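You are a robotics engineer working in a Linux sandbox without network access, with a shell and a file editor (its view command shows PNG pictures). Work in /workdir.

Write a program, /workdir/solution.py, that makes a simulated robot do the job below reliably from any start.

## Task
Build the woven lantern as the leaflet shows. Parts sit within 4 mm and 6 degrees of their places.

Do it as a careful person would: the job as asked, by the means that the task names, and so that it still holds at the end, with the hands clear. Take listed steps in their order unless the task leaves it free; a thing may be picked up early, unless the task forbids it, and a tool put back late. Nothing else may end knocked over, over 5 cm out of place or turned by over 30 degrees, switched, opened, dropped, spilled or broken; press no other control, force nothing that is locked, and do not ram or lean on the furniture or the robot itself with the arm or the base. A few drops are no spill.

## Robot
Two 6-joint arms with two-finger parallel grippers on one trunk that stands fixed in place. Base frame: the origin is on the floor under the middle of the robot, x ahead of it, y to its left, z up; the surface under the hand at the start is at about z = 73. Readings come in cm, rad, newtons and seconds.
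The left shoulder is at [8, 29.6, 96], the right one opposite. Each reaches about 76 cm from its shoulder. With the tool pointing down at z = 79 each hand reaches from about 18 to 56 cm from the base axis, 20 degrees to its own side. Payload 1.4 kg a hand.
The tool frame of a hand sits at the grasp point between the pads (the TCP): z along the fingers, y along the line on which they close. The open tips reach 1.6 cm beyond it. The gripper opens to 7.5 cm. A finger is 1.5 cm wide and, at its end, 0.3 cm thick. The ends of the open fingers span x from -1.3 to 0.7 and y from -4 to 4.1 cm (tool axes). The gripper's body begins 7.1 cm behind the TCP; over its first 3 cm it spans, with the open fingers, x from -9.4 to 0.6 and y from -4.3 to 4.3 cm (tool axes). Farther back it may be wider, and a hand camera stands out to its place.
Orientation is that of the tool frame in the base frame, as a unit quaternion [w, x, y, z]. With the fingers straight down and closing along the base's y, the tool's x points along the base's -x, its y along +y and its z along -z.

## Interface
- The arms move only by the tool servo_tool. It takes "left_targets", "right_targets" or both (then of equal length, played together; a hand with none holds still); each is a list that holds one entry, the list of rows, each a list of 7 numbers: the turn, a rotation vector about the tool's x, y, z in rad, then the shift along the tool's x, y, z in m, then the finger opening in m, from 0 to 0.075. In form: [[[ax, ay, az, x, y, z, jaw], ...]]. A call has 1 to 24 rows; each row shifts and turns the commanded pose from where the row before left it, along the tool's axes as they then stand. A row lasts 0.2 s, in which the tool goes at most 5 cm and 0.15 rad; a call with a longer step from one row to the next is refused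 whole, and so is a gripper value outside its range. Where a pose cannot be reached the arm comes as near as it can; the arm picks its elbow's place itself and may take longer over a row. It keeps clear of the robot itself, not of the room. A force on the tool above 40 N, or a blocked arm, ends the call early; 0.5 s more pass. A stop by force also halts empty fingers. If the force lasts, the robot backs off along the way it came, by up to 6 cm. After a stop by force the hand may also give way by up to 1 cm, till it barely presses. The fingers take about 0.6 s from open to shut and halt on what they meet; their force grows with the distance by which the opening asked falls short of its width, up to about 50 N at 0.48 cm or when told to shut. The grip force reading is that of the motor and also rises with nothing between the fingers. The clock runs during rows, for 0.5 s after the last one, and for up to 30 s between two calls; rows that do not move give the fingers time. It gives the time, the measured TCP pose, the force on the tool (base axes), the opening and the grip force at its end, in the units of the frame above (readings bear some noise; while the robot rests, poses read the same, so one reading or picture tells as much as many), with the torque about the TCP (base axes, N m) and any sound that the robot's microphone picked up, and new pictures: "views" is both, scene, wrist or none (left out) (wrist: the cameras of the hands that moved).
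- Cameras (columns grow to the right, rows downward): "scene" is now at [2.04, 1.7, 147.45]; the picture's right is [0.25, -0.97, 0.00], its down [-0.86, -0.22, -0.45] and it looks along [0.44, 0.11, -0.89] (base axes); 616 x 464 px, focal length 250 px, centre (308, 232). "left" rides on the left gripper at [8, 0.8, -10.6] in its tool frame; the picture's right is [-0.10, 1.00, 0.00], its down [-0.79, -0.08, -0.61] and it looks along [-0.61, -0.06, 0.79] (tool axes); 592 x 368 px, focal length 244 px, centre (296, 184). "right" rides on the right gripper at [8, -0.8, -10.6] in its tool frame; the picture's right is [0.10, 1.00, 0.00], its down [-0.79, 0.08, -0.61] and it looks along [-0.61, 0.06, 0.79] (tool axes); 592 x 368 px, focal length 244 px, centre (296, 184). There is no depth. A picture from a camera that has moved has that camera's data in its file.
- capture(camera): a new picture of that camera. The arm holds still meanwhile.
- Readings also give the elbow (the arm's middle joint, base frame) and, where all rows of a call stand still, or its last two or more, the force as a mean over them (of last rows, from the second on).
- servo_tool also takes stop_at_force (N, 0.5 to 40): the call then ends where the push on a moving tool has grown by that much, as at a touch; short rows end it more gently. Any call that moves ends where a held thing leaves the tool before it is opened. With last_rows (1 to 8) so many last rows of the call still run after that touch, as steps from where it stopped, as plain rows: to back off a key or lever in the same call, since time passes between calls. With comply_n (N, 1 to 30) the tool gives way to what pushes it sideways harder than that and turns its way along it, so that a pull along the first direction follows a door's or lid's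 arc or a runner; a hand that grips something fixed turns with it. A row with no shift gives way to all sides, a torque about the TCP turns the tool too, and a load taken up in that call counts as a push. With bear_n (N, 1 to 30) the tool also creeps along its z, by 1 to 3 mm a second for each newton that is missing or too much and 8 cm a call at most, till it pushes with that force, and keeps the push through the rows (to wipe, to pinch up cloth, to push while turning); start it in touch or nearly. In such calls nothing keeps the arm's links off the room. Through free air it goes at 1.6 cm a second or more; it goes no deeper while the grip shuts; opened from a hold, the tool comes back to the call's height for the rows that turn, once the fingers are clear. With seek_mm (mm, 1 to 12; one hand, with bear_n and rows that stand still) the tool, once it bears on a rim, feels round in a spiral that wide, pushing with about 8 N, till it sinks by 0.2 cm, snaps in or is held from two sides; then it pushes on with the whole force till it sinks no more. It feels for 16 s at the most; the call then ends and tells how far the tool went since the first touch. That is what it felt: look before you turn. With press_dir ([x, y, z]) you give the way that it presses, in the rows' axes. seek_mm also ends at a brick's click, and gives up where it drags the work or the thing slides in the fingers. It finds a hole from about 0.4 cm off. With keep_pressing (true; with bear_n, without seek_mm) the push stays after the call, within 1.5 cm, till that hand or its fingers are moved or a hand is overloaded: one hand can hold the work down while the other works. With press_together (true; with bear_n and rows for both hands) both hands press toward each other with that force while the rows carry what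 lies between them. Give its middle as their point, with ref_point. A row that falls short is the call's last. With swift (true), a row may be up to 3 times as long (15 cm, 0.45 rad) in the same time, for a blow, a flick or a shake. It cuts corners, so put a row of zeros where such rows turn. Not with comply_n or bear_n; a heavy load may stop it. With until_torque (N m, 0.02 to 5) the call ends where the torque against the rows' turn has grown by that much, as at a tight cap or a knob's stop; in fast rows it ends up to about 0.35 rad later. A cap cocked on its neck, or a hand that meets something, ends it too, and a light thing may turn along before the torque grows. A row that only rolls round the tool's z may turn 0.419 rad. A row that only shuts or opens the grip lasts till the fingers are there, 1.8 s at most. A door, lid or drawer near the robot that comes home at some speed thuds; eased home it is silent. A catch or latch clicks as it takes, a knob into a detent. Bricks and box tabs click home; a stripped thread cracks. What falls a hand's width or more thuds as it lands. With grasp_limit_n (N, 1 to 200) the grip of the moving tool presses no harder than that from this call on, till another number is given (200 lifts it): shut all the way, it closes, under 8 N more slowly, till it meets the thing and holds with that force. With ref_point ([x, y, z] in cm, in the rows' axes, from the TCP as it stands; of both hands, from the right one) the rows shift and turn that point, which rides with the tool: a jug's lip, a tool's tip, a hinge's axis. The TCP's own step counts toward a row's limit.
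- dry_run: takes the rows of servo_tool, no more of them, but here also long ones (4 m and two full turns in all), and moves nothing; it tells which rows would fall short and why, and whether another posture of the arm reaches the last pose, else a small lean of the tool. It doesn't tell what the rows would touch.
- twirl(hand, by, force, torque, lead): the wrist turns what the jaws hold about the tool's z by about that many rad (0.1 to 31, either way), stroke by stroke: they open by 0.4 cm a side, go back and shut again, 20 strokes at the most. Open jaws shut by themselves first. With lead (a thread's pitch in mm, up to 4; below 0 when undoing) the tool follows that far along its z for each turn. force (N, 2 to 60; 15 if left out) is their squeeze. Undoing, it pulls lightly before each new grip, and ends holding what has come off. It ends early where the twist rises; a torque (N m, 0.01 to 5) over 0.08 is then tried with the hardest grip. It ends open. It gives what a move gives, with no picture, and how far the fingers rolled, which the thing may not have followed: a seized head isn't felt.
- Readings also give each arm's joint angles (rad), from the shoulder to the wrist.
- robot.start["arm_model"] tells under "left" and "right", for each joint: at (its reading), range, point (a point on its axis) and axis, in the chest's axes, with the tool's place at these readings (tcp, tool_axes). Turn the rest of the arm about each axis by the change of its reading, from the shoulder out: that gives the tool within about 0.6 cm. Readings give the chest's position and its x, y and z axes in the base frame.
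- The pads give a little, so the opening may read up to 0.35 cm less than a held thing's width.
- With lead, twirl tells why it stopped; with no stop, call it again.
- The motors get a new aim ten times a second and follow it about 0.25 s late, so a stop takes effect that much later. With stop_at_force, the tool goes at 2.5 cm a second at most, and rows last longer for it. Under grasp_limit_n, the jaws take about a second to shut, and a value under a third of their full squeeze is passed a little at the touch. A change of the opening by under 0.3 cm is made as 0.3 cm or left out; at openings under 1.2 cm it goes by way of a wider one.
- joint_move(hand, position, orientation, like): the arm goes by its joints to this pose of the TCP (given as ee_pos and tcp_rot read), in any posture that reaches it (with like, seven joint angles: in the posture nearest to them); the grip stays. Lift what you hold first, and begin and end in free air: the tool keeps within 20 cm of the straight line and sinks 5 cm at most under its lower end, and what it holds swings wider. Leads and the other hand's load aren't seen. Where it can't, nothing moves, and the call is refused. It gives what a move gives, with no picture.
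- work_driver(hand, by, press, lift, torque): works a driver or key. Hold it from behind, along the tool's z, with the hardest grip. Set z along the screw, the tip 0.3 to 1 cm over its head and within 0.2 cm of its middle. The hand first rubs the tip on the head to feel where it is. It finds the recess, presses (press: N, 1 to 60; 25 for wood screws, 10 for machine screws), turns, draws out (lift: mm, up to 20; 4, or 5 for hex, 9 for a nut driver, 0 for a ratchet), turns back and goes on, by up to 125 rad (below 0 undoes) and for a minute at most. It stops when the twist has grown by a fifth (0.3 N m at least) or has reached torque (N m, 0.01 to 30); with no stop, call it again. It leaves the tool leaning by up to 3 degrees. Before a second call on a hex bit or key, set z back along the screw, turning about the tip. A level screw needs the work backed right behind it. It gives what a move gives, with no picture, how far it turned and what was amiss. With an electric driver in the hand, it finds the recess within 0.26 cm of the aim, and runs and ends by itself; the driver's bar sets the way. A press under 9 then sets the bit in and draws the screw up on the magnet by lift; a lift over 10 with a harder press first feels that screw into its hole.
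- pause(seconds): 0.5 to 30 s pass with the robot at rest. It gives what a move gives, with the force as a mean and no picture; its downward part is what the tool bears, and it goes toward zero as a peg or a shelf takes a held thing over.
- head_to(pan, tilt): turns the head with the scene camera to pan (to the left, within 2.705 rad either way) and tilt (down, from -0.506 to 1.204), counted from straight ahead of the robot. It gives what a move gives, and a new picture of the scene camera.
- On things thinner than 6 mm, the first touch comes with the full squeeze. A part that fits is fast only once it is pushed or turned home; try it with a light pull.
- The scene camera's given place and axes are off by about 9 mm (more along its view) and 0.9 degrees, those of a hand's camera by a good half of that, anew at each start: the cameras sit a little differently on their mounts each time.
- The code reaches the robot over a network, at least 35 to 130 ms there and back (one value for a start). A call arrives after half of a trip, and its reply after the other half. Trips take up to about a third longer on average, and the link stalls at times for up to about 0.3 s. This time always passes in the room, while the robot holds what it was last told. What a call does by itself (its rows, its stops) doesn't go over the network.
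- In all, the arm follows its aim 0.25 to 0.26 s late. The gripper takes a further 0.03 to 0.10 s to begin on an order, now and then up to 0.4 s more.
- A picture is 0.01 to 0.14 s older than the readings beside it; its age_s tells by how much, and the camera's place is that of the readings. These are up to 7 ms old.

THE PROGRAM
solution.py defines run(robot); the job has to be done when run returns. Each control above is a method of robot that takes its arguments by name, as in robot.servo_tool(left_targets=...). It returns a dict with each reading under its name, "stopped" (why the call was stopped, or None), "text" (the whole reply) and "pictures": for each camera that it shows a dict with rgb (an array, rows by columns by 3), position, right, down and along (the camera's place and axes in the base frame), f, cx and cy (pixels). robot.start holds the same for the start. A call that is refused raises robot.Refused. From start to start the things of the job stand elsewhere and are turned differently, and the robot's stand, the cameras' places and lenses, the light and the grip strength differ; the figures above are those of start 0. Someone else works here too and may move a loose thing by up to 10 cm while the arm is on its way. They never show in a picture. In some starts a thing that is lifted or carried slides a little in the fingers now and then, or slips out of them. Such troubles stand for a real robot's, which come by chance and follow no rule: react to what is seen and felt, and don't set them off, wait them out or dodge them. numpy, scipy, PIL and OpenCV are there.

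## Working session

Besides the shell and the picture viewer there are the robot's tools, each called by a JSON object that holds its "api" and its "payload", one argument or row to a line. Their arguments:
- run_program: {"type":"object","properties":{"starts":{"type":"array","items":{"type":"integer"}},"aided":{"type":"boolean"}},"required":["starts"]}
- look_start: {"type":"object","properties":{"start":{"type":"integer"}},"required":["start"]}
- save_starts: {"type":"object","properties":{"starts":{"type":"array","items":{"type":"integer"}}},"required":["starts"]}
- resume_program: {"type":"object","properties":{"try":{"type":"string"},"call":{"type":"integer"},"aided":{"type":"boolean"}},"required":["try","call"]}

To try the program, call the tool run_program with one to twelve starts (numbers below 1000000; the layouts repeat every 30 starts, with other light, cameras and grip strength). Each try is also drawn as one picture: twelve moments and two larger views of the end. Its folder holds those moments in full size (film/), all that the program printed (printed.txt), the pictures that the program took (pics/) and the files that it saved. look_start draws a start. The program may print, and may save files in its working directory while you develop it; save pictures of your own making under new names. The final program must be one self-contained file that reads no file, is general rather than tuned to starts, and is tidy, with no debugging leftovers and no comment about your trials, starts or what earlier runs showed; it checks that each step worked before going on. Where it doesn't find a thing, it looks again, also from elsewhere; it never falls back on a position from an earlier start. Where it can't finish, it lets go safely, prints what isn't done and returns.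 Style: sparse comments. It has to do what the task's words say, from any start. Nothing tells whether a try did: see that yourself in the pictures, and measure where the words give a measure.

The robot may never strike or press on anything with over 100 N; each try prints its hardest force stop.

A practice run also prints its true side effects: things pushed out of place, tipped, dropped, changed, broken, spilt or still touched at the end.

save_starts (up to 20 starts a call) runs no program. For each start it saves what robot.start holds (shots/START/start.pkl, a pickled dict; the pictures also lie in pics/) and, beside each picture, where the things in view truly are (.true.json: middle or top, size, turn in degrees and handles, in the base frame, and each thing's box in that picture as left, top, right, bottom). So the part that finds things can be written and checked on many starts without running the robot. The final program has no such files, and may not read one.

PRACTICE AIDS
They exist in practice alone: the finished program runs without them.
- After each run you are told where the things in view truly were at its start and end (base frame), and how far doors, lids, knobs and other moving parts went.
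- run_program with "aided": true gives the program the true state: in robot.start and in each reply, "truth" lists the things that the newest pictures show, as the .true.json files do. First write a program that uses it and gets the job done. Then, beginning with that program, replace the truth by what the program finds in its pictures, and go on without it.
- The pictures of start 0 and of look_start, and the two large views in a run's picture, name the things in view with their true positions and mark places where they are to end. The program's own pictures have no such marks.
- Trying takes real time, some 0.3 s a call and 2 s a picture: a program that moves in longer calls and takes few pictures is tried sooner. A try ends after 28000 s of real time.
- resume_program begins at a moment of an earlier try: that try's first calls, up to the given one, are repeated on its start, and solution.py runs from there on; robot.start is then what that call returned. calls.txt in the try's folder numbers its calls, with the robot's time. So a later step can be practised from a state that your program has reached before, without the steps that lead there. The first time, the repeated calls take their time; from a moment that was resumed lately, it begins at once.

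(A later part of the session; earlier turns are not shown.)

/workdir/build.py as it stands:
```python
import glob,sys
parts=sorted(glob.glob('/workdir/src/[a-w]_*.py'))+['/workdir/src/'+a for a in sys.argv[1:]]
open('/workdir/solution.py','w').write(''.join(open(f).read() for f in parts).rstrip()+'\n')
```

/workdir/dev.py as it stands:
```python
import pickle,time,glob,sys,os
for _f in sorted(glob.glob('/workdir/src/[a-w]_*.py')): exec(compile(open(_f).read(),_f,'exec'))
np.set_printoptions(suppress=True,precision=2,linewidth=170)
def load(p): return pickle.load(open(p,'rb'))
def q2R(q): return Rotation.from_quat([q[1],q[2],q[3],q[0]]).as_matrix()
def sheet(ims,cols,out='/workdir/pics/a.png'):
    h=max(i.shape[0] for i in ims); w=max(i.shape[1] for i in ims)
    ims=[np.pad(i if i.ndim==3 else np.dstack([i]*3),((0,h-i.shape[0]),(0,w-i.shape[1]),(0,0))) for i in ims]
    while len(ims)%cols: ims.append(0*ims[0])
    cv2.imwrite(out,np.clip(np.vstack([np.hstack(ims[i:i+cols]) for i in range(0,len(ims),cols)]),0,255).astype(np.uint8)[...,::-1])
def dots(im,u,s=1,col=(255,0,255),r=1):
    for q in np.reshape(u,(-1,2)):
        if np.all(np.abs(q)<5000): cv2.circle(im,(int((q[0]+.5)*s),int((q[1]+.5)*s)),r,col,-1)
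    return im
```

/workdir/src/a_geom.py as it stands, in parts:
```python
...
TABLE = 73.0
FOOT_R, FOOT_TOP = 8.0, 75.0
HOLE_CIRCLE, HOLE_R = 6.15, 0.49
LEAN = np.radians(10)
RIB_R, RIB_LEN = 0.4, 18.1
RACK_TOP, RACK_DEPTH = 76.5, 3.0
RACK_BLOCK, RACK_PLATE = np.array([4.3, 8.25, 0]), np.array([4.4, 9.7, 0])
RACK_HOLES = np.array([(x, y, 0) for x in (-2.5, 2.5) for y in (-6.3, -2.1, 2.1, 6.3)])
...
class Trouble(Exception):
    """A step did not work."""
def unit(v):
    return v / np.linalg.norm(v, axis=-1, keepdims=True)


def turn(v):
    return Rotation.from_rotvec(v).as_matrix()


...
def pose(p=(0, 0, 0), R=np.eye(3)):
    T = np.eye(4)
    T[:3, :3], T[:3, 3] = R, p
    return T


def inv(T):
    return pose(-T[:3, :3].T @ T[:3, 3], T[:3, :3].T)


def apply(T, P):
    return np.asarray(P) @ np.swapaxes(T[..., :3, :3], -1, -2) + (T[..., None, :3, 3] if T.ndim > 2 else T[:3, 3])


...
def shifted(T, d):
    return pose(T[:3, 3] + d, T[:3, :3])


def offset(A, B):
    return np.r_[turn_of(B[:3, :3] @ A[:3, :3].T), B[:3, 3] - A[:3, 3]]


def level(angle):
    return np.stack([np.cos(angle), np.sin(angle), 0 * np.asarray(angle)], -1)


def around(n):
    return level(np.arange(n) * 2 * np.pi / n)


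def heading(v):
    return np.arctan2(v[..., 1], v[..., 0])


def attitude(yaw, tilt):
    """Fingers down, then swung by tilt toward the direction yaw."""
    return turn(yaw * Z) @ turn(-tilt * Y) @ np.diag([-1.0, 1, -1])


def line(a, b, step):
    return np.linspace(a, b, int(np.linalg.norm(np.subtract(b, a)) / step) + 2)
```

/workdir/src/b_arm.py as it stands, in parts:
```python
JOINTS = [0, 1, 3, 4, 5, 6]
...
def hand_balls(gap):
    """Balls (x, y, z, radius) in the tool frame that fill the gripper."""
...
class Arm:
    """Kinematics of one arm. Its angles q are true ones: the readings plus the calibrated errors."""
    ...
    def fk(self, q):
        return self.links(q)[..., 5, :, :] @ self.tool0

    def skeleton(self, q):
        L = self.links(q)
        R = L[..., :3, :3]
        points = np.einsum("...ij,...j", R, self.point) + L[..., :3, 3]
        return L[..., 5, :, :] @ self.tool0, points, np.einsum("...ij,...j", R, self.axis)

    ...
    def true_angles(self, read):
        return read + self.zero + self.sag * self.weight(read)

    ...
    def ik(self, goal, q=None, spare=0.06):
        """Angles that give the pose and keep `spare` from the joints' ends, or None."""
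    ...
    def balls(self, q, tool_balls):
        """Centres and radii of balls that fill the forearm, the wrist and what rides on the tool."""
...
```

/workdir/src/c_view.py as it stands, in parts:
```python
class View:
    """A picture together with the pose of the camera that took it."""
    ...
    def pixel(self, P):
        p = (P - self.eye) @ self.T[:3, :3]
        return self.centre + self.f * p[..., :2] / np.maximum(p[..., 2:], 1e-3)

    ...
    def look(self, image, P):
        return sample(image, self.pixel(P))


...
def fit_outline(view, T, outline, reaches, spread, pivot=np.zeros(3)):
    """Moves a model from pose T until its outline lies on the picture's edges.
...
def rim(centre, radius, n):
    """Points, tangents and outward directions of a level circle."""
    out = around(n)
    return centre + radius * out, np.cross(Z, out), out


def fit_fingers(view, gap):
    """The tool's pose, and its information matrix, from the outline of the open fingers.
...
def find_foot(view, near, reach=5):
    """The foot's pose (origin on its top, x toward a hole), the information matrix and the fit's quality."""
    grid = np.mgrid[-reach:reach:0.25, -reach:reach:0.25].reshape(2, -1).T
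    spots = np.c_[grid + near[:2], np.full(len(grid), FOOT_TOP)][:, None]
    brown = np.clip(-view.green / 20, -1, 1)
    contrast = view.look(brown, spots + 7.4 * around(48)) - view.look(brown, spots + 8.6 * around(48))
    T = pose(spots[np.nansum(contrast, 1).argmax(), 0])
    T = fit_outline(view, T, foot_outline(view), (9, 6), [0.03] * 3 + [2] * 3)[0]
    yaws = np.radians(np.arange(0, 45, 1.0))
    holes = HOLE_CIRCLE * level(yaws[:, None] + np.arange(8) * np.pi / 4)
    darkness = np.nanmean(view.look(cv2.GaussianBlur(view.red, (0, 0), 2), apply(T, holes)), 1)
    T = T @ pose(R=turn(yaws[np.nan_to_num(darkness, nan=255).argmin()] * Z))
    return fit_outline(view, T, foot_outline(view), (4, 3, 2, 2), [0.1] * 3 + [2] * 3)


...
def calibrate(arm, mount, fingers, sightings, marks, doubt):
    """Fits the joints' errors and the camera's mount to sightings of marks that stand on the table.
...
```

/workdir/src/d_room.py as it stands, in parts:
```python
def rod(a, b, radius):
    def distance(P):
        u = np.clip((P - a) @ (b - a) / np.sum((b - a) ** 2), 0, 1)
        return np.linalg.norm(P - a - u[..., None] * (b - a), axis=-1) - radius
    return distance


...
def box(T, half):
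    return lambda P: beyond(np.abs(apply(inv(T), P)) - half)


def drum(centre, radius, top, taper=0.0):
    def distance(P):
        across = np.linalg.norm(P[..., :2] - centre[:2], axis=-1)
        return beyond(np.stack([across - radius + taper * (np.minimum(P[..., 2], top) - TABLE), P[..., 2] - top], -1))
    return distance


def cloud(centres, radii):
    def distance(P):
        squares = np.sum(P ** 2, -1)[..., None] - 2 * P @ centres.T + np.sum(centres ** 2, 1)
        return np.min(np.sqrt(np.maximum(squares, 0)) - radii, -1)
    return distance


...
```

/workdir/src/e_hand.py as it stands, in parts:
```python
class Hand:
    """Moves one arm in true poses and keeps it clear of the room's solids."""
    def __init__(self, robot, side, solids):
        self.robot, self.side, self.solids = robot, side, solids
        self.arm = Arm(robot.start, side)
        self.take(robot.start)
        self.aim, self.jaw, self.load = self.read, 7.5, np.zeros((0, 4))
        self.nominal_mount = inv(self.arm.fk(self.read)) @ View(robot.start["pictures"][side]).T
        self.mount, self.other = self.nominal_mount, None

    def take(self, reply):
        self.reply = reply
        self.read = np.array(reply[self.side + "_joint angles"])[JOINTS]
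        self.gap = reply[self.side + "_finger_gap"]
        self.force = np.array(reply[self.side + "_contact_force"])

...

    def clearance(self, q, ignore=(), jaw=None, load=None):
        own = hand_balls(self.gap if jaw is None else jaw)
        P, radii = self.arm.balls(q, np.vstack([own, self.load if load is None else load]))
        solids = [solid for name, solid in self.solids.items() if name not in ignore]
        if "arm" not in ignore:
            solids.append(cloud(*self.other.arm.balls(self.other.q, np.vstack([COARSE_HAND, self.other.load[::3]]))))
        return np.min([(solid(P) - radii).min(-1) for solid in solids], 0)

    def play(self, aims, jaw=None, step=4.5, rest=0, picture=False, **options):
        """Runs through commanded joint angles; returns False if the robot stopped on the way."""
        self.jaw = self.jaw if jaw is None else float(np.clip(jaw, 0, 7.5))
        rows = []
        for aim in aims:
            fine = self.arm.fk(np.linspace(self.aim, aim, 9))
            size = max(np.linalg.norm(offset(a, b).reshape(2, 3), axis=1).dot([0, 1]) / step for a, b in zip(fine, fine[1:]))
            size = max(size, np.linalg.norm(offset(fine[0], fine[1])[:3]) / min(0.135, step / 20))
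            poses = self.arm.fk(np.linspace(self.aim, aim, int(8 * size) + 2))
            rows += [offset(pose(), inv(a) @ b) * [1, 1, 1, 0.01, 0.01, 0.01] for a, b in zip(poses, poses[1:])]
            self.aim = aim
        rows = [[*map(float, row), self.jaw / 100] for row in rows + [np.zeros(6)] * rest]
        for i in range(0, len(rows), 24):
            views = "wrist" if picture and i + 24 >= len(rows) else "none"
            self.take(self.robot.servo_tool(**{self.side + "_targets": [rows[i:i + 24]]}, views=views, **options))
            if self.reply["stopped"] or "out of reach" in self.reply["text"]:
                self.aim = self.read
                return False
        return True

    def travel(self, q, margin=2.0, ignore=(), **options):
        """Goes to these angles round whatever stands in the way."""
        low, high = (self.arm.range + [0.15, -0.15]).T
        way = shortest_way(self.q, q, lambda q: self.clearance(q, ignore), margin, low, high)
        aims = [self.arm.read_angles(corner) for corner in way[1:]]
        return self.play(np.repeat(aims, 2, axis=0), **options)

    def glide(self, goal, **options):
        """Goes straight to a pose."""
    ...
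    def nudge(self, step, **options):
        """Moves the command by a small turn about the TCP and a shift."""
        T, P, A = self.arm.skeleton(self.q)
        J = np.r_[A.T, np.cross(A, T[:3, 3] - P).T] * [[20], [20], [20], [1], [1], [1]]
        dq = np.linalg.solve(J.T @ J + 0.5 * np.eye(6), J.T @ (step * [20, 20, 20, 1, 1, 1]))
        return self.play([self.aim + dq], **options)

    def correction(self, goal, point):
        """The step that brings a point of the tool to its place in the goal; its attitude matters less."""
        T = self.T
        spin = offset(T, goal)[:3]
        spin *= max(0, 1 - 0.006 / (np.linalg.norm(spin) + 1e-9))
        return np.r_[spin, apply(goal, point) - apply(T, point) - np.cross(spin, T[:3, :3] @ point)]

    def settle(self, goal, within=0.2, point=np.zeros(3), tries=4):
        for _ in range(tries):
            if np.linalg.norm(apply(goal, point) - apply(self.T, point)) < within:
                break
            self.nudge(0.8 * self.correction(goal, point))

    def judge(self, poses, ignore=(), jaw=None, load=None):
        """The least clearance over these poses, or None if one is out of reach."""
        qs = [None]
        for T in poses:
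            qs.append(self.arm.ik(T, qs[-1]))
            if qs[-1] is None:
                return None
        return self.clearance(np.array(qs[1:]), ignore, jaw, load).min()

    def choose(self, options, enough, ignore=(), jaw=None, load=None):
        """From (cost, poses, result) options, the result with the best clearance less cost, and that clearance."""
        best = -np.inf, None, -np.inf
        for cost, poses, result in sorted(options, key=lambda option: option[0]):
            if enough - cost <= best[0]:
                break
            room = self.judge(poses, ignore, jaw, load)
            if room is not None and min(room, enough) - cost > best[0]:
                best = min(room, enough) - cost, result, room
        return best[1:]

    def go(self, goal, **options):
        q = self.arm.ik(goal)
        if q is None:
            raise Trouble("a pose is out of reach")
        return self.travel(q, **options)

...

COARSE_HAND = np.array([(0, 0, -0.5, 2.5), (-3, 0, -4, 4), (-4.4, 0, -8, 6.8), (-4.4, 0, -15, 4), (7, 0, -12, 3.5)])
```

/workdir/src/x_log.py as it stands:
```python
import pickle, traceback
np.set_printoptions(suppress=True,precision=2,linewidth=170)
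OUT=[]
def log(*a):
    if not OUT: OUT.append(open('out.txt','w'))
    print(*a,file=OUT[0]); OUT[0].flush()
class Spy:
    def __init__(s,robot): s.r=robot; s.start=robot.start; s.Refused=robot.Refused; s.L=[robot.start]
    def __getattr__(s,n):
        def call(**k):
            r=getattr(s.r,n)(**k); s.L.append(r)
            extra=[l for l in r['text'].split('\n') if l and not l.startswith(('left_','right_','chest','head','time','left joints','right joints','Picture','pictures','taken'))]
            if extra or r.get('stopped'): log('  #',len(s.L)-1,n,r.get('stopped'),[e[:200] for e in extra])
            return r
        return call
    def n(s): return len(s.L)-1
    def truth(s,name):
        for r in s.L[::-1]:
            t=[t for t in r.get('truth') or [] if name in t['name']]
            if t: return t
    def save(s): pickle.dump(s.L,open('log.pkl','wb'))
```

```bash
cd /workdir && sed -i 's/RACK_TOP, RACK_DEPTH = 76.5, 3.0/RACK_TOP, RACK_DEPTH = 76.45, 2.95/; s/np.array(\[4.3, 8.25, 0\]), np.array(\[4.4, 9.7, 0\])/np.array([4.34, 8.23, 0]), np.array([4.64, 9.52, 0])/' src/a_geom.py && cat > src/c_view2.py <<'E'
def caneness(view):
    return np.clip((view.cane / (view.rgb[..., 1] + 8) - 0.05) / 0.17, 0, 1)


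def rib_score(view, image, tops, tips):
    """How well ribs with these ends match the picture: along their length, at the top and at the tip."""
    down = unit(tips - tops)[..., None, :]
    tops, tips = tops[..., None, :], tips[..., None, :]

    def mean(P):
        values = view.look(image, P)
        return np.nansum(values, -1) / np.maximum(np.isfinite(values).sum(-1), 1)

    def facing(end, side):
        face = RIB_R * np.cross(side, down)
        return end + face * np.sign(np.sum(face * (view.eye - end), -1, keepdims=True))

    body = tops + down * np.linspace(0.5, np.linalg.norm(tips - tops, axis=-1).max() - 0.5, 16)[:, None]
    side, steps = unit(np.cross(down, body - view.eye)), np.array([0.15, 0.35, 0.6])[:, None] * down
    length = sum(mean(body + 0.2 * s * side) - mean(body + 0.62 * s * side) for s in (-1, 1)) / 2
    top, tip = facing(tops, side[..., :1, :]), facing(tips, side[..., -1:, :])
    return length, mean(top + steps) - mean(top - steps), mean(tip - 2 * steps) - mean(tip + 2 * steps)


def rib_outline(view, shown, top=True):
    """The outline of a rib whose origin is its tip, from `shown` cm above the tip upward."""
    def outline(eye, reach):
        face = unit(eye * [1, 1, 0])
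        side, out = np.cross(Z, face), level(heading(face) + np.linspace(-0.8, 0.8, 7))
        axis = np.linspace(shown + 0.6, RIB_LEN - 2.5, 30)[:, None] * Z
        for s in (-1, 1):
            yield view.cane, 8, axis + s * RIB_R * side, Z + 0 * axis, -s * side + 0 * axis
        if top:
            yield view.rgb[..., 2], 12, (RIB_R - 0.07) * out + RIB_LEN * Z, np.cross(Z, out), Z + 0 * out
        if shown == 0:
            yield view.cane, 8, (RIB_R - 0.03) * out + 0.1 * Z, np.cross(Z, out), Z + 0 * out
    return outline


def upright(tip, top, like=np.eye(3)):
    """The pose of a rib from its ends, turned as little as may be from the axes `like`."""
    up = unit(top - tip)
    axis = np.cross(like[:, 2], up)
    return pose(tip, turn(unit(axis + 1e-12) * np.arctan2(np.linalg.norm(axis), like[:, 2] @ up)) @ like)


def find_standing_rib(view, rib, reach=1.4):
    """The pose of a rib whose tip is known, as at the bottom of a hole, and how sure that is."""
    lean = np.mgrid[-reach:reach + 0.01:0.07, -reach:reach + 0.01:0.07].reshape(2, -1).T
    tip, tops = rib[:3, 3], apply(rib, np.c_[lean, np.full(len(lean), RIB_LEN)])
    length, top, _ = rib_score(view, caneness(view), tops, (tops + tip) / 2)
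    best = np.argmax(length + top - 0.3 * np.linalg.norm(lean, axis=1))
    guess = upright(tip, tops[best], rib[:3, :3])
    T = fit_outline(view, guess, rib_outline(view, 5), (4, 3, 2), [0.02] * 3 + [0.1, 0.1, 0.01])[0]
    return T, min(length[best] + top[best], 2 * length[best] + 0.5)


def find_held_rib(view, tool, held):
    """The rib's pose in the tool frame, looked for round the pose `held`, and the fit's quality."""
    swing, slide, across = np.mgrid[-0.3:0.3:0.008, -1.6:1.61:0.1, -0.02:0.021:0.008].reshape(3, -1)
    up = Rotation.from_rotvec(np.c_[across, swing, 0 * swing]).apply(held[:3, 2])
    tops = apply(held, (RIB_LEN - 1) * Z) + (1 + slide[:, None]) * up
    image = caneness(view)
    image[:80] *= np.clip(view.red[:80] / 30 - 2, 0, 1)
    length, top, tip = rib_score(view, image, apply(tool, tops), apply(tool, tops - RIB_LEN * up))
    best = np.argmax(length + top + tip - 0.5 * np.abs(swing) - 0.1 * np.abs(slide))
    guess = tool @ upright(tops[best] - RIB_LEN * up[best], tops[best], held[:3, :3])
    T, _, quality = fit_outline(view, guess, rib_outline(view, 0, False), (3, 2, 2), [0.02] * 3 + [0.03] * 3,
                                (RIB_LEN - 1) * Z)
    return inv(tool) @ T, min(quality, tip[best])


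def find_hole(view, hole):
    grid = hole + np.mgrid[-1:1.01:0.1, -1:1.01:0.1, 0:1].reshape(3, -1).T[:, None]
    contrast = np.nanmean(np.nan_to_num(view.look(view.red, grid + 0.7 * around(12)), nan=100), 1)
    contrast -= np.nan_to_num(view.look(view.red, grid + 0.25 * around(6)), nan=255).mean(1)
    outline = lambda eye, reach: [(view.red, 25, *rim(np.zeros(3), HOLE_R, 24))]
    T, _, quality = fit_outline(view, pose(grid[contrast.argmax(), 0]), outline, (3, 2, 2), [1e-4] * 3 + [0.3, 0.3, 1e-3])
    return T[:3, 3], quality


E
python3 - <<'E'
s=open('/workdir/src/e_hand.py').read()
a=s.index('    def clearance'); b=s.index('    def play')
s=s[:a]+'''    def clearance(self, q, ignore=(), jaw=None, load=None):
        own = hand_balls(self.gap if jaw is None else jaw)
        P, radii = self.arm.balls(q, np.vstack([own, self.load if load is None else load]))
        solids = [solid for name, solid in self.solids.items() if name not in ignore]
        if "arm" not in ignore:
            solids.append(cloud(*self.other.arm.balls(self.other.q, np.vstack([COARSE_HAND, self.other.load[::3]]))))
        room = np.min([(solid(P) - radii).min(-1) for solid in solids], 0)
        return np.minimum(room, self.from_body(q, P, radii))

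    def from_body(self, q, P, radii):
        """How far the hand is from the trunk and the upper arm, less what the robot keeps clear itself."""
        joints, P = self.arm.skeleton(q)[1][..., None, :], P[..., 10:, :]
        parts = PLATE, rod(self.arm.point[0] - 3 * Z, self.arm.point[0] + 3 * Z, 5), rod(joints[..., 1, :, :], joints[..., 2, :, :], 3.8)
        return np.min([(part(P) - radii[10:]).min(-1) for part in parts], 0) - 2

'''+s[b:]
a=s.index('    def judge'); b=s.index('    def go(')
s=s[:a]+'''    def judge(self, poses, ignore=(), jaw=None, load=None):
        """The least clearance over these poses, or None if one is out of reach."""
        qs = [None]
        for T in poses:
            qs.append(self.arm.ik(T, qs[-1]))
            if qs[-1] is None:
                return None
        return self.clearance(np.array(qs[1:]), ignore, jaw, load).min()

    def choose(self, options, enough, ignore=(), jaw=None, load=None):
        """From (cost, poses, result) options, the result with the best clearance less cost, and that clearance."""
        best = -np.inf, None, -np.inf
        for cost, poses, result in sorted(options, key=lambda option: option[0]):
            if enough - cost <= best[0]:
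                break
            room = self.judge(poses, ignore, jaw, load)
            if room is not None and min(room, enough) - cost > best[0]:
                best = min(room, enough) - cost, result, room
        return best[1:]

'''+s[b:]
s=s.replace('COARSE_HAND = np.array','PLATE = box(pose([0, 0, 84.7]), [15, 42, 2.8])\nCOARSE_HAND = np.array')
open('/workdir/src/e_hand.py','w').write(s)
s=open('/workdir/src/d_room.py').read()
s=s.replace("u = np.clip((P - a) @ (b - a) / np.sum((b - a) ** 2), 0, 1)","u = np.clip(np.sum((P - a) * (b - a), -1) / np.sum((b - a) ** 2, -1), 0, 1)")
open('/workdir/src/d_room.py','w').write(s)
E
cat > src/g_ribs.py <<'E'
def rib_balls(held):
    return np.c_[apply(held, line(0 * Z, RIB_LEN * Z, 0.75)), np.full(26, RIB_R)]


def rib_solid(rib):
    return rod(rib[:3, 3], apply(rib, (RIB_LEN - RIB_R) * Z), RIB_R + 0.05)


class Ribs:
    """The steps that carry the ribs from the rack to the foot."""

    def top_grip(self, row):
        """The rib's pose in the left tool frame: slanted so that the camera sees its tip in this row."""
        camera = View(self.robot.start["pictures"]["left"], self.left.mount)
        for slant in np.radians(np.arange(25, 10, -0.5)):
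            R = attitude(0, slant).T
            held = pose(np.array([-0.2, 0, 0.3]) - (RIB_LEN - 1.1) * R[:, 2], R)
            if camera.pixel(held[:3, 3])[1] > row:
                break
        return held

    def racked(self, slot):
        return pose(apply(self.rack, RACK_HOLES[slot] - RACK_DEPTH * Z))

    def top_options(self, rib, lift):
        """Ways for the left hand to take a rib by its top: (cost, poses, result) with approach, grip and lift."""
        bearing = self.left.arm.bearing(rib[:3, 3])
        for row in (26, 18):
            held = self.top_grip(row)
            for yaw in np.radians([0, 12, -12, 25, -25, 40, -40]):
                grip = pose(rib[:3, 3], rib[:3, :3] @ turn((bearing + yaw) * Z))
                steps = pose(3.3 * Z, turn(-0.04 * Y)), pose(), pose(lift * Z, turn(-0.012 * lift * Y))
                poses = [grip @ step @ inv(held) for step in steps]
                yield 0.6 * abs(yaw) + 0.02 * (26 - row), poses, (poses, held)

    def draw_rib(self, slot):
        """Takes a rib by its top with the left hand; returns its pose in the tool frame."""
        hand, name = self.left, ("rack", slot)
        plan = lambda rib: hand.choose(self.top_options(rib, 3.8), 1.2, [name], 2.8)[0]
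        first = plan(self.racked(slot))
        if first is None:
            return None
        hand.go(first[0][0], jaw=2.8, picture=True)
        rib, sure = find_standing_rib(hand.view(), self.racked(slot))
        self.note("rack", slot, apply(rib, RIB_LEN * Z) - self.racked(slot)[:3, 3], sure)
        if sure < 0.9:
            raise Trouble("a rib is not in its place in the rack")
        (above, grip, lifted), held = plan(rib) or first
        hand.glide(grip, step=1.5)
        hand.settle(grip, 0.15)
        hand.grip(0)
        if not 0.4 < hand.gap < 1:
            hand.grip(2.8)
            hand.glide(above)
            raise Trouble("the fingers missed a rib")
        held = shifted(held, (inv(hand.T) @ grip)[:3, 3] * [1, 0, 1])
        del self.solids[name]
        hand.glide(lifted, step=1.2)
        hand.load = rib_balls(held)
        return held

    def planted(self, number, lean=LEAN + 0.04):
        """The pose of a rib that stands in this hole of the foot."""
        out = self.foot[:3, :3] @ around(8)[number]
        return pose(self.foot[:3, 3] + HOLE_CIRCLE * out, turn(lean * np.cross(out, Z))) @ pose(-HOLE_DEPTH * Z)

    def hole_options(self, held, number):
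        """Ways to plant a rib: it hovers with its tip beside the hole, so that the camera sees both."""
        hand, seat = self.left, self.planted(number, LEAN - 0.01)
        mouth, bearing = apply(seat, HOLE_DEPTH * Z), hand.arm.bearing(seat[:3, 3])
        others = [solid for name, solid in self.solids.items() if name[0] == "rib"]
        for yaw in np.radians(np.arange(-60, 61, 10)):
            R = seat[:3, :3] @ turn((bearing + yaw) * Z)
            eye = (pose(mouth, R) @ inv(held) @ hand.mount)[:3, 3]
            sight = (eye - mouth) / ((eye - mouth) @ R[:, 2])
            for side, back in ((1, 0), (-1, 0), (1, 0.06), (-1, 0.06)):
                tip = mouth + 1.3 * sight + 1.35 * side * R[:, 1]
                hover = upright(tip, mouth + 1.3 * sight + R @ [-back * RIB_LEN, 0, RIB_LEN], R)
                lines = np.vstack([line(end + sight, eye, 0.5) for end in (mouth, tip)])
                hidden = any(solid(lines).min() < 0.55 for solid in others)
                poses = [T @ inv(held) for T in (hover, pose(mouth, R @ turn(-back * Y)), pose(seat[:3, 3], R))]
                yield 0.5 * abs(yaw) + 3 * back + hidden, poses, (poses[0], R, back, sight)

    def plant_rib(self, held, number):
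        hand = self.left
        for attempt in range(10):
            choice, room = hand.choose(self.hole_options(held, number), 0.7, ["foot", "table"], 1.4, np.zeros((0, 4)))
            if choice is None:
                raise Trouble("a hole of the foot is out of reach")
            hover, R, back, sight = choice
            if attempt:
                hand.glide(hover, step=1, rest=1, picture=True)
            else:
                hand.go(hover, margin=1.5, rest=1, picture=True)
            if hand.gap < 0.3:
                raise Trouble("a rib has slipped out")
            view, expected = hand.view(), apply(self.planted(number), HOLE_DEPTH * Z)
            held, sure = find_held_rib(view, hand.T, held)
            mouth, quality = find_hole(view, expected)
            self.note("over", number, round(room, 2), mouth - expected, round(quality, 2), held[:3, 3], apply(held, RIB_LEN * Z), round(sure, 2))
            hand.load = rib_balls(held)
            mouth = mouth + 0.04 * max(attempt - 1, 0) * level(2.4 * attempt)

            def at(height):
                tip = mouth + height * R[:, 2] + max(height + 0.2, 0) * (sight - R[:, 2])
                return pose(tip, R @ turn(-back * np.clip(1 + height, 0, 1) * Y)) @ inv(held)

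            if self.lower_rib(at, held[:3, 3], mouth, R[:, 2]) > 1.0:
                break
            hand.glide(at(0.9), step=0.7)
        else:
            raise Trouble("a rib does not go into its hole")
        hand.play([hand.aim + 0.7 * (hand.read - hand.aim)])
        hand.grip(1.5)
        hand.load = np.zeros((0, 4))
        hand.glide(shifted(hand.T, 3.4 * R[:, 2]), step=1.2, picture=True)
        rib, sure = find_standing_rib(hand.view(), self.planted(number), 0.9)
        self.note("stands", apply(rib, RIB_LEN * Z) - apply(self.planted(number), RIB_LEN * Z), sure)
        self.solids["rib", number] = rib_solid(self.planted(number))

    def lower_rib(self, at, tip, mouth, up):
        """Lowers the rib in short steps until it is held up; returns how deep its tip has got."""
        hand = self.left
        hand.glide(at(0.65), step=1)
        hand.settle(at(0.65), 0.13, tip, 5)
        height = asked = (apply(hand.T, tip) - mouth) @ up
        free = hand.force @ up
        for _ in range(24):
            aside = np.linalg.norm(apply(at(height), tip) - apply(hand.T, tip))
            step = 0.0 if 0.1 < height and aside > 0.07 + 0.15 * height and _ < 8 else 0.28
            way = offset(at(height), at(height - step))
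            hand.nudge(way + (0.6 if height > -0.3 else 0.3) * hand.correction(at(height), tip))
            height, asked = (apply(hand.T, tip) - mouth) @ up, asked - step
            push = hand.force @ up - free
            self.note("   in", round(asked, 2), round(height, 2), apply(hand.T, tip) - apply(at(height), tip), round(push, 1))
            if push > (2.7 if height > -1 else 3.5) or height - asked > 0.8 or height < -2.3:
                break
        return -height


E
sed -i 's/^HOLE_CIRCLE, HOLE_R = 6.15, 0.49/HOLE_CIRCLE, HOLE_R, HOLE_DEPTH = 6.15, 0.49, 1.5/' src/a_geom.py
cat > src/f_calib.py <<'E'
class Sighting:
    """The steps that tell where the hands truly are."""

    def lookout(self, hand, spot, yaw, tilt, distance):
        """Angles from which the hand's camera sees the spot well, as near as may be to the pose asked."""
        for more, farther in ((0, 0), (0, 3), (0.2, 0), (0.2, 3), (0, 6), (0.4, 0), (0.4, 4), (0.2, 7), (0.6, 3), (0.6, 8)):
            for share in (1, 0.5):
                R = attitude(hand.arm.bearing(spot) + share * yaw, tilt + more)
                q = hand.arm.ik(pose(spot - R @ [-2, 0, distance + farther], R))
                if q is not None and hand.clearance(q, jaw=7.5) > self.wariness:
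                    return q
        return None

    def calibrate_hand(self, hand, marks, doubt):
        """Looks at marks, given as (pose, finder, views), from several sides; returns their poses."""
        fingers = fit_fingers(View(self.robot.start["pictures"][hand.side], hand.nominal_mount), hand.first_gap)
        hand.mount, sightings, poses = inv(fingers[0]) @ hand.nominal_mount, [], [mark[0] for mark in marks]
        for mark, (_, find, views) in enumerate(marks):
            for yaw, tilt, distance in views:
                q = self.lookout(hand, poses[mark][:3, 3], yaw, tilt, distance)
                if q is None or not hand.travel(q, margin=self.wariness - 0.5, jaw=7.5, rest=1, picture=True):
                    continue
                view = hand.view()
                T, information, quality = find(view, poses[mark])
                self.note("sight", hand.side, mark, offset(poses[mark], T), quality)
                if quality > 0.5:
                    sightings.append((mark, hand.read, view.T, T, information))
                    hand.mount, poses, misfit = calibrate(hand.arm, hand.nominal_mount, fingers, sightings, poses, doubt)
        self.note("zero", np.degrees(hand.arm.zero), hand.arm.shift, misfit)
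        return poses


E
python3 - <<'E'
s=open('/workdir/src/e_hand.py').read()
s=s.replace("self.aim, self.jaw, self.load = self.read, 7.5, np.zeros((0, 4))","self.aim, self.jaw, self.first_gap, self.load = self.read, 7.5, self.gap, np.zeros((0, 4))")
open('/workdir/src/e_hand.py','w').write(s)
s=open('/workdir/src/c_view.py').read()
s=s.replace("np.c_[grid + near[:2], np.full","np.c_[grid + near[:2, 3], np.full")
open('/workdir/src/c_view.py','w').write(s)
E
cat > src/y_base.py <<'E'
class Exp(Sighting,Ribs):
    wariness=2.5
    def note(s,*a): log(s.robot.n(),*a)
    def __init__(s,robot):
        s.robot=robot; s.solids=solids={'table':lambda P:P[...,2]-TABLE}
        s.left,s.right=L,R=Hand(robot,'left',solids),Hand(robot,'right',solids); L.other,R.other=R,L
    def setup(s):
        robot,L,R,solids=s.robot,s.left,s.right,s.solids
        c=np.mean([t['centre'] for t in robot.truth('rib')],0); K=s.rack=pose([c[0],c[1],RACK_TOP])
        t=robot.truth('foot')[0]; F=s.foot=pose([*t['centre'][:2],75],turn(np.radians(t['yaw'])*Z)); s.build()
        R.go(pose([20,-45,100],attitude(-0.8,0)))
        s.foot,s.rack=s.calibrate_hand(L,[(F,find_foot,((0,0,17),(0.7,0.35,14),(0,0.6,16),(-0.7,0.35,14))),(K,find_rack,((0,0.3,20),(0.5,0.6,19)))],[0.02,1,1])
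        log('foot',offset(F,s.foot),'rack',offset(K,s.rack)); s.D=s.foot@inv(F); s.build()
    def build(s):
        for i in range(8): s.solids['rack',i]=rib_solid(s.racked(i))
        s.solids['foot']=drum(s.foot[:3,3],8,76.1); s.solids['block']=box(s.rack@pose(-2.5*Z),[4.7,9.6,2.5])
    def dump(s,name):
        d={k:v for k,v in s.__dict__.items() if k not in('robot','solids','left','right')}
        for h in(s.left,s.right): d[h.side]={k:v for k,v in h.__dict__.items() if k not in('robot','solids','other','reply')}; d[h.side]['arm']=h.arm.__dict__
        d['start']=s.robot.start; pickle.dump(d,open(name,'wb'))
    @classmethod
    def restore(cls,robot,path):
        d=pickle.load(open(path,'rb')); now=robot.start; robot.start=d.pop('start'); s=cls(robot)
        for h in(s.left,s.right):
            e=d.pop(h.side); h.arm.__dict__.update(e.pop('arm')); h.__dict__.update(e); h.take(now) if h.side+'_joint angles' in now else None
        s.__dict__.update(d); s.build(); return s
def run(robot):
    robot=Spy(robot)
    try: main(robot)
    except Exception: log(traceback.format_exc())
    robot.save()
E
cat > src/y_e4.py <<'E'
def main(robot):
    J=Exp(robot); J.setup(); sh=J.left.arm.point[0]; J.dump('cal.pkl'); log(robot.n(),'calibrated')
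    slots=sorted(range(8),key=lambda i:np.linalg.norm((J.racked(i)[:3,3]-sh)[:2]))
    holes=sorted(range(8),key=lambda k:-np.linalg.norm((J.planted(k)[:3,3]-sh)[:2]))
    for i,k in zip(slots,holes):
        held=J.draw_rib(i)
        if held is None: log('far',i); continue
        J.plant_rib(held,k)
    log(robot.n(),'done'); J.dump('state.pkl')
    for t in robot.truth('rib'): log(t['centre'],t['tilt'],t['foot_top_z'])
E
python3 build.py x_log.py y_base.py y_e4.py && cat > t10.py <<'E'
from dev import *
L=load('runs/012_start0/log.pkl'); S=load('runs/012_start0/state.pkl')
arm=Arm(L[0],'left'); arm.__dict__.update(S['left']['arm']); mount=S['left']['mount']
R=attitude(0,np.radians(19)).T; held=pose(np.array([-0.2, 0, 0.3]) - (RIB_LEN - 1.1) * R[:, 2], R)
for i in [11,32,51,58,81,102,121,128,201,242,267]:
    r=L[i]; T=arm.fk(arm.true_angles(np.array(r['left_joint angles'])[JOINTS])); v=View(r['pictures']['left'],T@mount)
    h,q=find_held_rib(v,T,held); print(i,h[:3,3],apply(h,RIB_LEN*Z),round(q,2),v.pixel(apply(T,h[:3,3])))
E
python3 t10.py
```

```text
11 [ 5.81 -0.07 16.1 ] [-0.63 -0.02 -0.82] 0.99 [294.1   25.81]
32 [ 5.59 -0.07 16.29] [-0.57 -0.02 -0.73] 0.94 [294.34  28.36]
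51 [ 5.69  0.02 16.25] [-0.58 -0.04 -0.73] 0.99 [295.19  27.07]
58 [ 6.98 -0.09 15.6 ] [-0.7  -0.02 -0.79] 0.96 [292.45  10.94]
81 [ 5.48 -0.06 16.22] [-0.6  -0.03 -0.83] 1.0 [294.58  29.78]
102 [ 5.55 -0.05 16.19] [-0.6  -0.02 -0.83] 0.78 [294.62  28.91]
121 [ 5.44 -0.05 15.7 ] [-0.78 -0.04 -1.3 ] 0.8 [294.74  30.95]
128 [ 6.47 -0.03 15.39] [-0.83 -0.04 -1.17] 0.9 [293.73  17.89]
201 [ 5.62 -0.07 16.27] [-0.57 -0.02 -0.73] 0.61 [294.33  27.92]
242 [ 8.55 -0.28 14.29] [-1.    0.03 -1.08] 0.57 [287.95 -11.35]
267 [ 5.56 -0.04 15.66] [-0.79 -0.01 -1.29] 0.6 [294.77  29.51]
```

{"api": "run_program", "payload": {
  "starts": [0,22],
  "aided": true
}}

```text
start 0: the program ran to its end; ended at 232 s after 175 calls; force stops 0; side effects: none; picture: runs/014_start0/film.png
truly, at the start (base frame, cm): drilled lantern foot middle [28.8, 28.0, 74.5], turned 21.0 degrees; battery candle middle [59.8, -0.4, 76.3], turned -155.0 degrees; cane rib middle [40.5, 8.3, 82.5], turned 90.0 degrees; cane rib middle [40.5, 4.1, 82.5], turned 90.0 degrees; cane rib middle [40.5, -0.1, 82.5], turned 90.0 degrees; cane rib middle [40.5, -4.3, 82.5], turned 90.0 degrees; cane rib middle [45.5, 8.3, 82.5], turned 90.0 degrees; cane rib middle [45.5, 4.1, 82.5], turned 90.0 degrees; cane rib middle [45.5, -0.1, 82.5], turned 90.0 degrees; cane rib middle [45.5, -4.3, 82.5], turned 90.0 degrees; wide openwork band middle [41.4, 50.1, 74.5], turned -93.0 degrees; striped lantern band middle [29.6, -22.0, 74.5], turned -35.0 degrees; narrow openwork band middle [59.6, 63.4, 74.5], turned 109.0 degrees; red lantern band middle [26.9, 50.8, 74.5], turned 85.0 degrees; black lantern crown middle [30.4, 5.5, 74.3], turned 91.0 degrees; leaflet middle [67.7, 28.3, 86.3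], turned -82.0 degrees
truly, at the end (base frame, cm): drilled lantern foot middle [28.8, 28.0, 74.5], turned 21.0 degrees; battery candle middle [59.8, -0.4, 76.3], turned -155.0 degrees; cane rib middle [33.2, 26.5, 82.5], turned 115.0 degrees; cane rib middle [33.0, 29.6, 82.5], turned 122.0 degrees; cane rib middle [30.2, 32.3, 82.5], turned 145.0 degrees; cane rib middle [27.0, 32.2, 82.5], turned -171.0 degrees; cane rib middle [30.4, 23.7, 82.5], turned 100.0 degrees; cane rib middle [26.6, 23.9, 82.5], turned 73.0 degrees; cane rib middle [24.7, 26.1, 82.5], turned 101.0 degrees; cane rib middle [24.7, 30.1, 82.5], turned 151.0 degrees; black lantern band middle [29.3, 68.8, 74.5], turned -123.0 degrees; wide openwork band middle [41.4, 50.1, 74.5], turned -93.0 degrees; striped lantern band middle [29.6, -22.0, 74.5], turned -35.0 degrees; narrow openwork band middle [59.6, 63.4, 74.5], turned 109.0 degrees; red lantern band middle [26.9, 50.8, 74.5], turned 85.0 degrees; black lantern crown middle [30.4, 5.5, 74.3], turned 91.0 degrees

start 22: the program ran to its end; ended at 250 s after 210 calls; force stops 0; side effects: none; picture: runs/014_start22/film.png
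truly, at the start (base frame, cm): drilled lantern foot middle [43.9, 28.4, 74.5], turned -177.0 degrees; battery candle middle [19.6, 18.0, 76.3], turned -175.0 degrees; cane rib middle [40.5, 8.3, 82.5], turned 90.0 degrees; cane rib middle [40.5, 4.1, 82.5], turned 90.0 degrees; cane rib middle [40.5, -0.1, 82.5], turned 90.0 degrees; cane rib middle [40.5, -4.3, 82.5], turned 90.0 degrees; cane rib middle [45.5, 8.3, 82.5], turned 90.0 degrees; cane rib middle [45.5, 4.1, 82.5], turned 90.0 degrees; cane rib middle [45.5, -0.1, 82.5], turned 90.0 degrees; cane rib middle [45.5, -4.3, 82.5], turned 90.0 degrees; wide openwork band middle [46.6, 50.5, 74.5], turned 80.0 degrees; striped lantern band middle [30.3, -22.4, 74.5], turned -2.0 degrees; narrow openwork band middle [51.4, 67.6, 74.5], turned -55.0 degrees; red lantern band middle [27.4, 43.7, 74.5], turned 5.0 degrees; black lantern crown middle [23.5, -5.5, 74.3], turned -125.0 degrees; leaflet middle [70.3, 17.9, 86.3], turned -88.0 degrees
truly, at the end (base frame, cm): drilled lantern foot middle [43.2, 28.4, 74.5], turned -178.0 degrees; battery candle middle [19.6, 18.0, 76.3], turned -175.0 degrees; cane rib middle [47.7, 28.1, 82.5], turned 126.0 degrees; cane rib middle [46.2, 24.9, 82.5], turned 125.0 degrees; cane rib middle [43.1, 23.8, 82.5], turned 104.0 degrees; cane rib middle [40.3, 24.7, 82.5], turned 134.0 degrees; cane rib middle [45.9, 32.0, 82.5], turned 126.0 degrees; cane rib middle [42.8, 32.9, 82.5], turned 149.0 degrees; cane rib middle [40.1, 31.8, 82.5], turned 128.0 degrees; cane rib middle [38.6, 28.2, 82.5], turned 123.0 degrees; black lantern band middle [28.6, 63.7, 74.5], turned 95.0 degrees; wide openwork band middle [46.6, 50.5, 74.5], turned 80.0 degrees; striped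 lantern band middle [30.3, -22.4, 74.5], turned -2.0 degrees; narrow openwork band middle [51.4, 67.6, 74.5], turned -55.0 degrees; red lantern band middle [27.4, 43.7, 74.5], turned 5.0 degrees; black lantern crown middle [23.5, -5.5, 74.3], turned -125.0 degrees
```

```bash
cd /workdir && grep -v "   in" runs/014_start22/out.txt | cut -c1-150; grep -A12 "over" runs/014_start22/out.txt | sed -n 1,26p | cut -c1-100; python3 - <<'E'
import pickle
L=pickle.load(open('/workdir/runs/014_start22/log.pkl','rb'))
p=None
for i,r in enumerate(L):
    for t in r.get('truth') or []:
        if 'foot' in t['name'] and (t['centre'],t['yaw'])!=p: p=(t['centre'],t['yaw']); print(i,p)
E
```

```text
2 sight left 0 [ 0.01 -0.03  3.12  0.07  0.06  0.02] 0.9821428571428571
3 sight left 0 [-0.    0.01  3.14  0.08  0.09  0.04] 0.84375
4 sight left 0 [-0.    0.01 -3.13  0.15  0.19  0.04] 0.8928571428571429
5 sight left 0 [ 0.    0.01 -3.14  0.02  0.03 -0.  ] 0.9508928571428571
6 sight left 1 [-0.01 -0.    0.    0.08 -0.37  0.35] 0.7753623188405797
7 sight left 1 [-0.02  0.   -0.   -0.1  -0.01  0.23] 0.775
7 zero [-0.13 -0.05 -0.03 -0.77 -0.87 -0.  ] [0.24 0.11 0.23] 0.8207221357796207
foot [ 0.    0.   -0.01  0.23 -0.15  0.  ] rack [ 0.    0.    0.    0.14 -0.35  0.  ]
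7 calibrated
8 rack 3 [-0.05  0.16 18.1 ] 1.8500516454999647
13 over 4 15.94 [ 0.09  0.05 -0.  ] 1.0 [ 5.19 -0.04 16.43] [-0.56 -0.   -0.73] 0.96
31 stands [ 0.09  0.04 -0.01] 1.9423913757006326
32 rack 2 [ 0.06  0.09 18.1 ] 1.9497022027305015
36 over 3 0.82 [-0.02 -0.04 -0.  ] 1.0 [ 5.18 -0.02 16.61] [-0.49 -0.02 -0.58] 0.99
56 stands [-0.16 -0.3  -0.  ] 1.9541735850798432
57 rack 7 [ 0.03  0.1  18.1 ] 1.8560922741889954
62 over 5 0.84 [ 0.03  0.18 -0.  ] 1.0 [ 5.25 -0.   16.31] [-0.49 -0.03 -0.85] 0.96
77 stands [-0.47  0.43 -0.05] 1.6524290039669722
78 rack 1 [-0.06  0.06 18.1 ] 1.9570901232461133
84 over 2 0.65 [ 0.05 -0.18 -0.  ] 1.0 [ 5.22 -0.02 16.31] [-0.47 -0.01 -0.87] 0.97
104 stands [-0.3  -0.19  0.02] 1.8905704021453857
105 rack 6 [ 0.17  0.19 18.1 ] 1.7712960230807464
110 over 6 0.68 [ 0.02  0.2  -0.  ] 1.0 [ 5.24 -0.05 16.46] [-0.42 -0.02 -0.73] 0.98
126 stands [-0.85 -0.02 -0.04] 1.7683524295377233
127 rack 0 [ 0.24 -0.08 18.1 ] 1.9672604203224182
132 over 1 0.64 [-0.05 -0.   -0.  ] 1.0 [ 5.1  -0.01 16.56] [-0.55 -0.02 -0.64] 0.9
147 stands [ 0.32 -0.19 -0.02] 1.677832931280136
148 rack 5 [ 0.11  0.08 18.1 ] 1.9948968291282654
156 over 7 0.57 [ 0.04  0.15 -0.  ] 1.0 [ 4.95 -0.01 16.41] [-0.67 -0.01 -0.8 ] 0.75
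176 stands [ 0.36  0.46 -0.  ] 1.535616715749105
177 rack 4 [ 0.3  -0.02 18.1 ] 1.9933302104473114
182 over 0 0.29 [ 0.02  0.06 -0.  ] 1.0 [ 5.28 -0.04 15.23] [-0.97  0.   -1.75] 0.81
191 over 0 0.1 [-0.8  -0.02 -0.  ] 1.0 [ 6.3  -0.05 16.24] [-0.52 -0.02 -0.53] 0.87
210 stands [-0.96  0.06  0.18] 1.7208514511585236
210 done
[47.7, 28.1, 82.5] 13 [73.6, 91.4]
[46.2, 24.9, 82.5] 13 [73.5, 91.4]
[43.1, 23.8, 82.5] 13 [73.6, 91.4]
[40.3, 24.7, 82.5] 12 [73.6, 91.4]
[45.9, 32.0, 82.5] 13 [73.6, 91.4]
[42.8, 32.9, 82.5] 13 [73.5, 91.4]
[40.1, 31.8, 82.5] 13 [73.5, 91.4]
[38.6, 28.2, 82.5] 12 [73.5, 91.5]
13 over 4 15.94 [ 0.09  0.05 -0.  ] 1.0 [ 5.19 -0.04 16.43] [-0.56 -0.   -0.73] 0.96
20    in 0.37 0.61 [0.1  0.   0.02] 1.6
21    in 0.09 0.35 [-0.    0.01 -0.  ] 2.6
22    in -0.19 0.05 [-0.07  0.01 -0.01] 1.6
23    in -0.47 -0.34 [-0.01 -0.09 -0.  ] 1.3
24    in -0.75 -0.48 [-0.01 -0.   -0.  ] 1.1
25    in -1.03 -0.74 [-0.05 -0.   -0.01] 1.1
26    in -1.31 -1.14 [-0.03  0.03 -0.01] 1.4
27    in -1.59 -1.35 [-0.1  -0.01 -0.02] 0.9
28    in -1.87 -1.57 [-0.06  0.03 -0.01] 5.2
31 stands [ 0.09  0.04 -0.01] 1.9423913757006326
32 rack 2 [ 0.06  0.09 18.1 ] 1.9497022027305015
36 over 3 0.82 [-0.02 -0.04 -0.  ] 1.0 [ 5.18 -0.02 16.61] [-0.49 -0.02 -0.58] 0.99
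39    in 0.38 0.44 [0.13 0.06 0.01] -0.1
40    in 0.38 0.27 [-0.08  0.09 -0.02] 0.2
41    in 0.38 0.26 [-0.14  0.01 -0.02] -0.8
42    in 0.38 0.26 [-0.14  0.01 -0.02] 0.0
43    in 0.38 0.33 [ 0.05 -0.05  0.01] -0.3
44    in 0.1 0.13 [ 0.25 -0.03  0.03] 1.1
45    in 0.1 0.01 [ 0.11 -0.01  0.01] 0.4
46    in -0.18 -0.18 [ 0.04 -0.08  0.01] 1.0
47    in -0.46 -0.49 [0.14 0.   0.02] -0.2
48    in -0.74 -0.72 [ 0.17 -0.08  0.03] 0.3
49    in -1.02 -1.1 [ 0.14 -0.12  0.03] -0.4
50    in -1.3 -1.29 [ 0.12 -0.1   0.03] 0.5
--
0 ([43.9, 28.4, 74.5], -177.0)
188 ([43.2, 28.4, 74.5], -178.0)
```

```bash
cd /workdir && sed -n '/^177 rack/,$p' runs/014_start22/out.txt | cut -c1-120 | head -24;  grep -v "   in" runs/014_start0/out.txt | grep "over\|zero\|#" | cut -c1-150; cat > t11.py <<'E'
from dev import *
L=load('runs/014_start22/log.pkl'); S=load('runs/014_start22/state.pkl')
arm=Arm(L[0],'left'); arm.__dict__.update(S['left']['arm'])
for i in range(176,193):
    r=L[i]
    if 'left_joint angles' in r:
        T=arm.fk(arm.true_angles(np.array(r['left_joint angles'])[JOINTS])); print(i,T[:3,3],r['left_finger_gap'],r['left_contact_force'])
ims=[L[i]['pictures']['left']['rgb'] for i in (177,182,191)]
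sheet(ims,3)
E
python3 t11.py
```

```text
177 rack 4 [ 0.3  -0.02 18.1 ] 1.9933302104473114
182 over 0 0.29 [ 0.02  0.06 -0.  ] 1.0 [ 5.28 -0.04 15.23] [-0.97  0.   -1.75] 0.81
189    in 0.06 0.25 [ 0.06 -0.13 -0.01] 3.1
191 over 0 0.1 [-0.8  -0.02 -0.  ] 1.0 [ 6.3  -0.05 16.24] [-0.52 -0.02 -0.53] 0.87
195    in 0.41 0.53 [ 0.04 -0.08 -0.01] 1.4
196    in 0.13 0.27 [ 0.16 -0.01 -0.03] 0.2
197    in 0.13 0.12 [-0.17 -0.05  0.03] 1.8
198    in 0.13 0.12 [-0.17 -0.05  0.03] 1.6
199    in 0.13 0.09 [-0.17  0.01  0.03] 0.4
200    in -0.15 -0.04 [ 0.07  0.   -0.01] 0.8
201    in -0.43 -0.25 [ 0.12  0.07 -0.02] 1.3
202    in -0.71 -0.51 [ 0.09 -0.07 -0.01] 1.0
203    in -0.99 -0.8 [ 0.14 -0.01 -0.02] 1.8
204    in -1.27 -1.07 [ 0.14 -0.01 -0.02] 1.9
205    in -1.55 -1.29 [ 0.12  0.08 -0.02] 0.6
206    in -1.83 -1.53 [ 0.18  0.08 -0.03] 1.5
207    in -2.11 -1.81 [ 0.1   0.01 -0.02] 4.7
210 stands [-0.96  0.06  0.18] 1.7208514511585236
210 done
[47.7, 28.1, 82.5] 13 [73.6, 91.4]
[46.2, 24.9, 82.5] 13 [73.5, 91.4]
[43.1, 23.8, 82.5] 13 [73.6, 91.4]
[40.3, 24.7, 82.5] 12 [73.6, 91.4]
[45.9, 32.0, 82.5] 13 [73.6, 91.4]
6 zero [-0.13 -0.35 -0.07 -0.38  0.39 -1.2 ] [-0.15 -0.21 -0.2 ] 0.556243479528139
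12 over 7 2.93 [0.2  0.07 0.  ] 1.0 [ 6.04 -0.04 16.15] [-0.51 -0.01 -0.73] 0.99
31 over 0 0.65 [0.28 0.11 0.  ] 1.0 [ 5.88 -0.09 16.13] [-0.7  -0.   -0.73] 0.97
35 over 0 0.65 [0.12 0.17 0.  ] 1.0 [ 5.9  -0.07 16.23] [-0.67 -0.01 -0.63] 0.96
54 over 6 0.78 [ 0.19 -0.05  0.  ] 1.0 [ 5.96 -0.04 16.17] [-0.64  0.   -0.69] 0.98
60 over 6 0.8 [ 0.14 -0.16  0.  ] 1.0 [ 6.45 -0.02 15.86] [-0.72 -0.   -0.76] 0.93
79 over 1 0.75 [0.1  0.18 0.  ] 1.0 [ 5.89 -0.04 16.18] [-0.61 -0.01 -0.71] 0.91
100 over 5 0.7 [ 0.17 -0.31  0.  ] 1.0 [ 5.86 -0.05 16.68] [-0.47 -0.02 -0.27] 0.91
120 over 2 0.71 [-0.21  0.31  0.  ] 1.0 [ 6.02 -0.03 16.05] [-0.5  -0.02 -0.83] 0.86
140 over 4 0.59 [ 0.09 -0.1   0.  ] 1.0 [ 5.88 -0.05 16.27] [-0.69 -0.01 -0.59] 0.85
161 over 3 0.54 [0.02 0.06 0.  ] 1.0 [ 5.94 -0.04 16.16] [-0.63 -0.02 -0.7 ] 0.9
176 [41.43 30.48 93.66] 1.46 [0.1, -0.8, -0.1]
177 [44.87 -3.96 94.17] 2.77 [0.3, -0.4, 0.0]
178 [45.83 -4.48 90.95] 2.77 [-3.2, 1.9, 0.0]
179 [45.79 -4.42 90.82] 2.77 [-3.2, 2.6, -1.1]
180 [45.76 -4.42 90.92] 0.66 [-0.6, 0.3, 0.8]
181 [45.19 -3.96 94.44] 0.66 [-0.4, -0.7, 0.1]
182 [40.14 28.15 93.61] 0.66 [1.4, -0.4, 0.5]
183 [39.87 28.44 92.03] 0.66 [-0.3, 0.9, 11.2]
184 [40.09 28.3  91.91] 0.66 [-0.2, 0.1, 14.4]
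185 [40.35 28.25 91.86] 0.66 [0.5, 1.5, 16.4]
186 [40.39 28.16 91.8 ] 0.66 [2.0, -0.4, 19.7]
187 [40.55 28.11 91.06] 0.66 [0.7, 0.0, -1.2]
188 [40.08 28.16 91.34] 0.66 [1.2, -0.6, -1.7]
189 [40.16 28.15 91.23] 0.66 [1.5, 0.1, 1.4]
190 [40.22 28.24 91.72] 0.66 [2.0, -0.2, -0.6]
191 [40.08 28.26 92.16] 0.66 [2.0, 0.2, 0.6]
192 [39.4  28.27 92.81] 0.66 [0.0, 0.4, 0.3]
```

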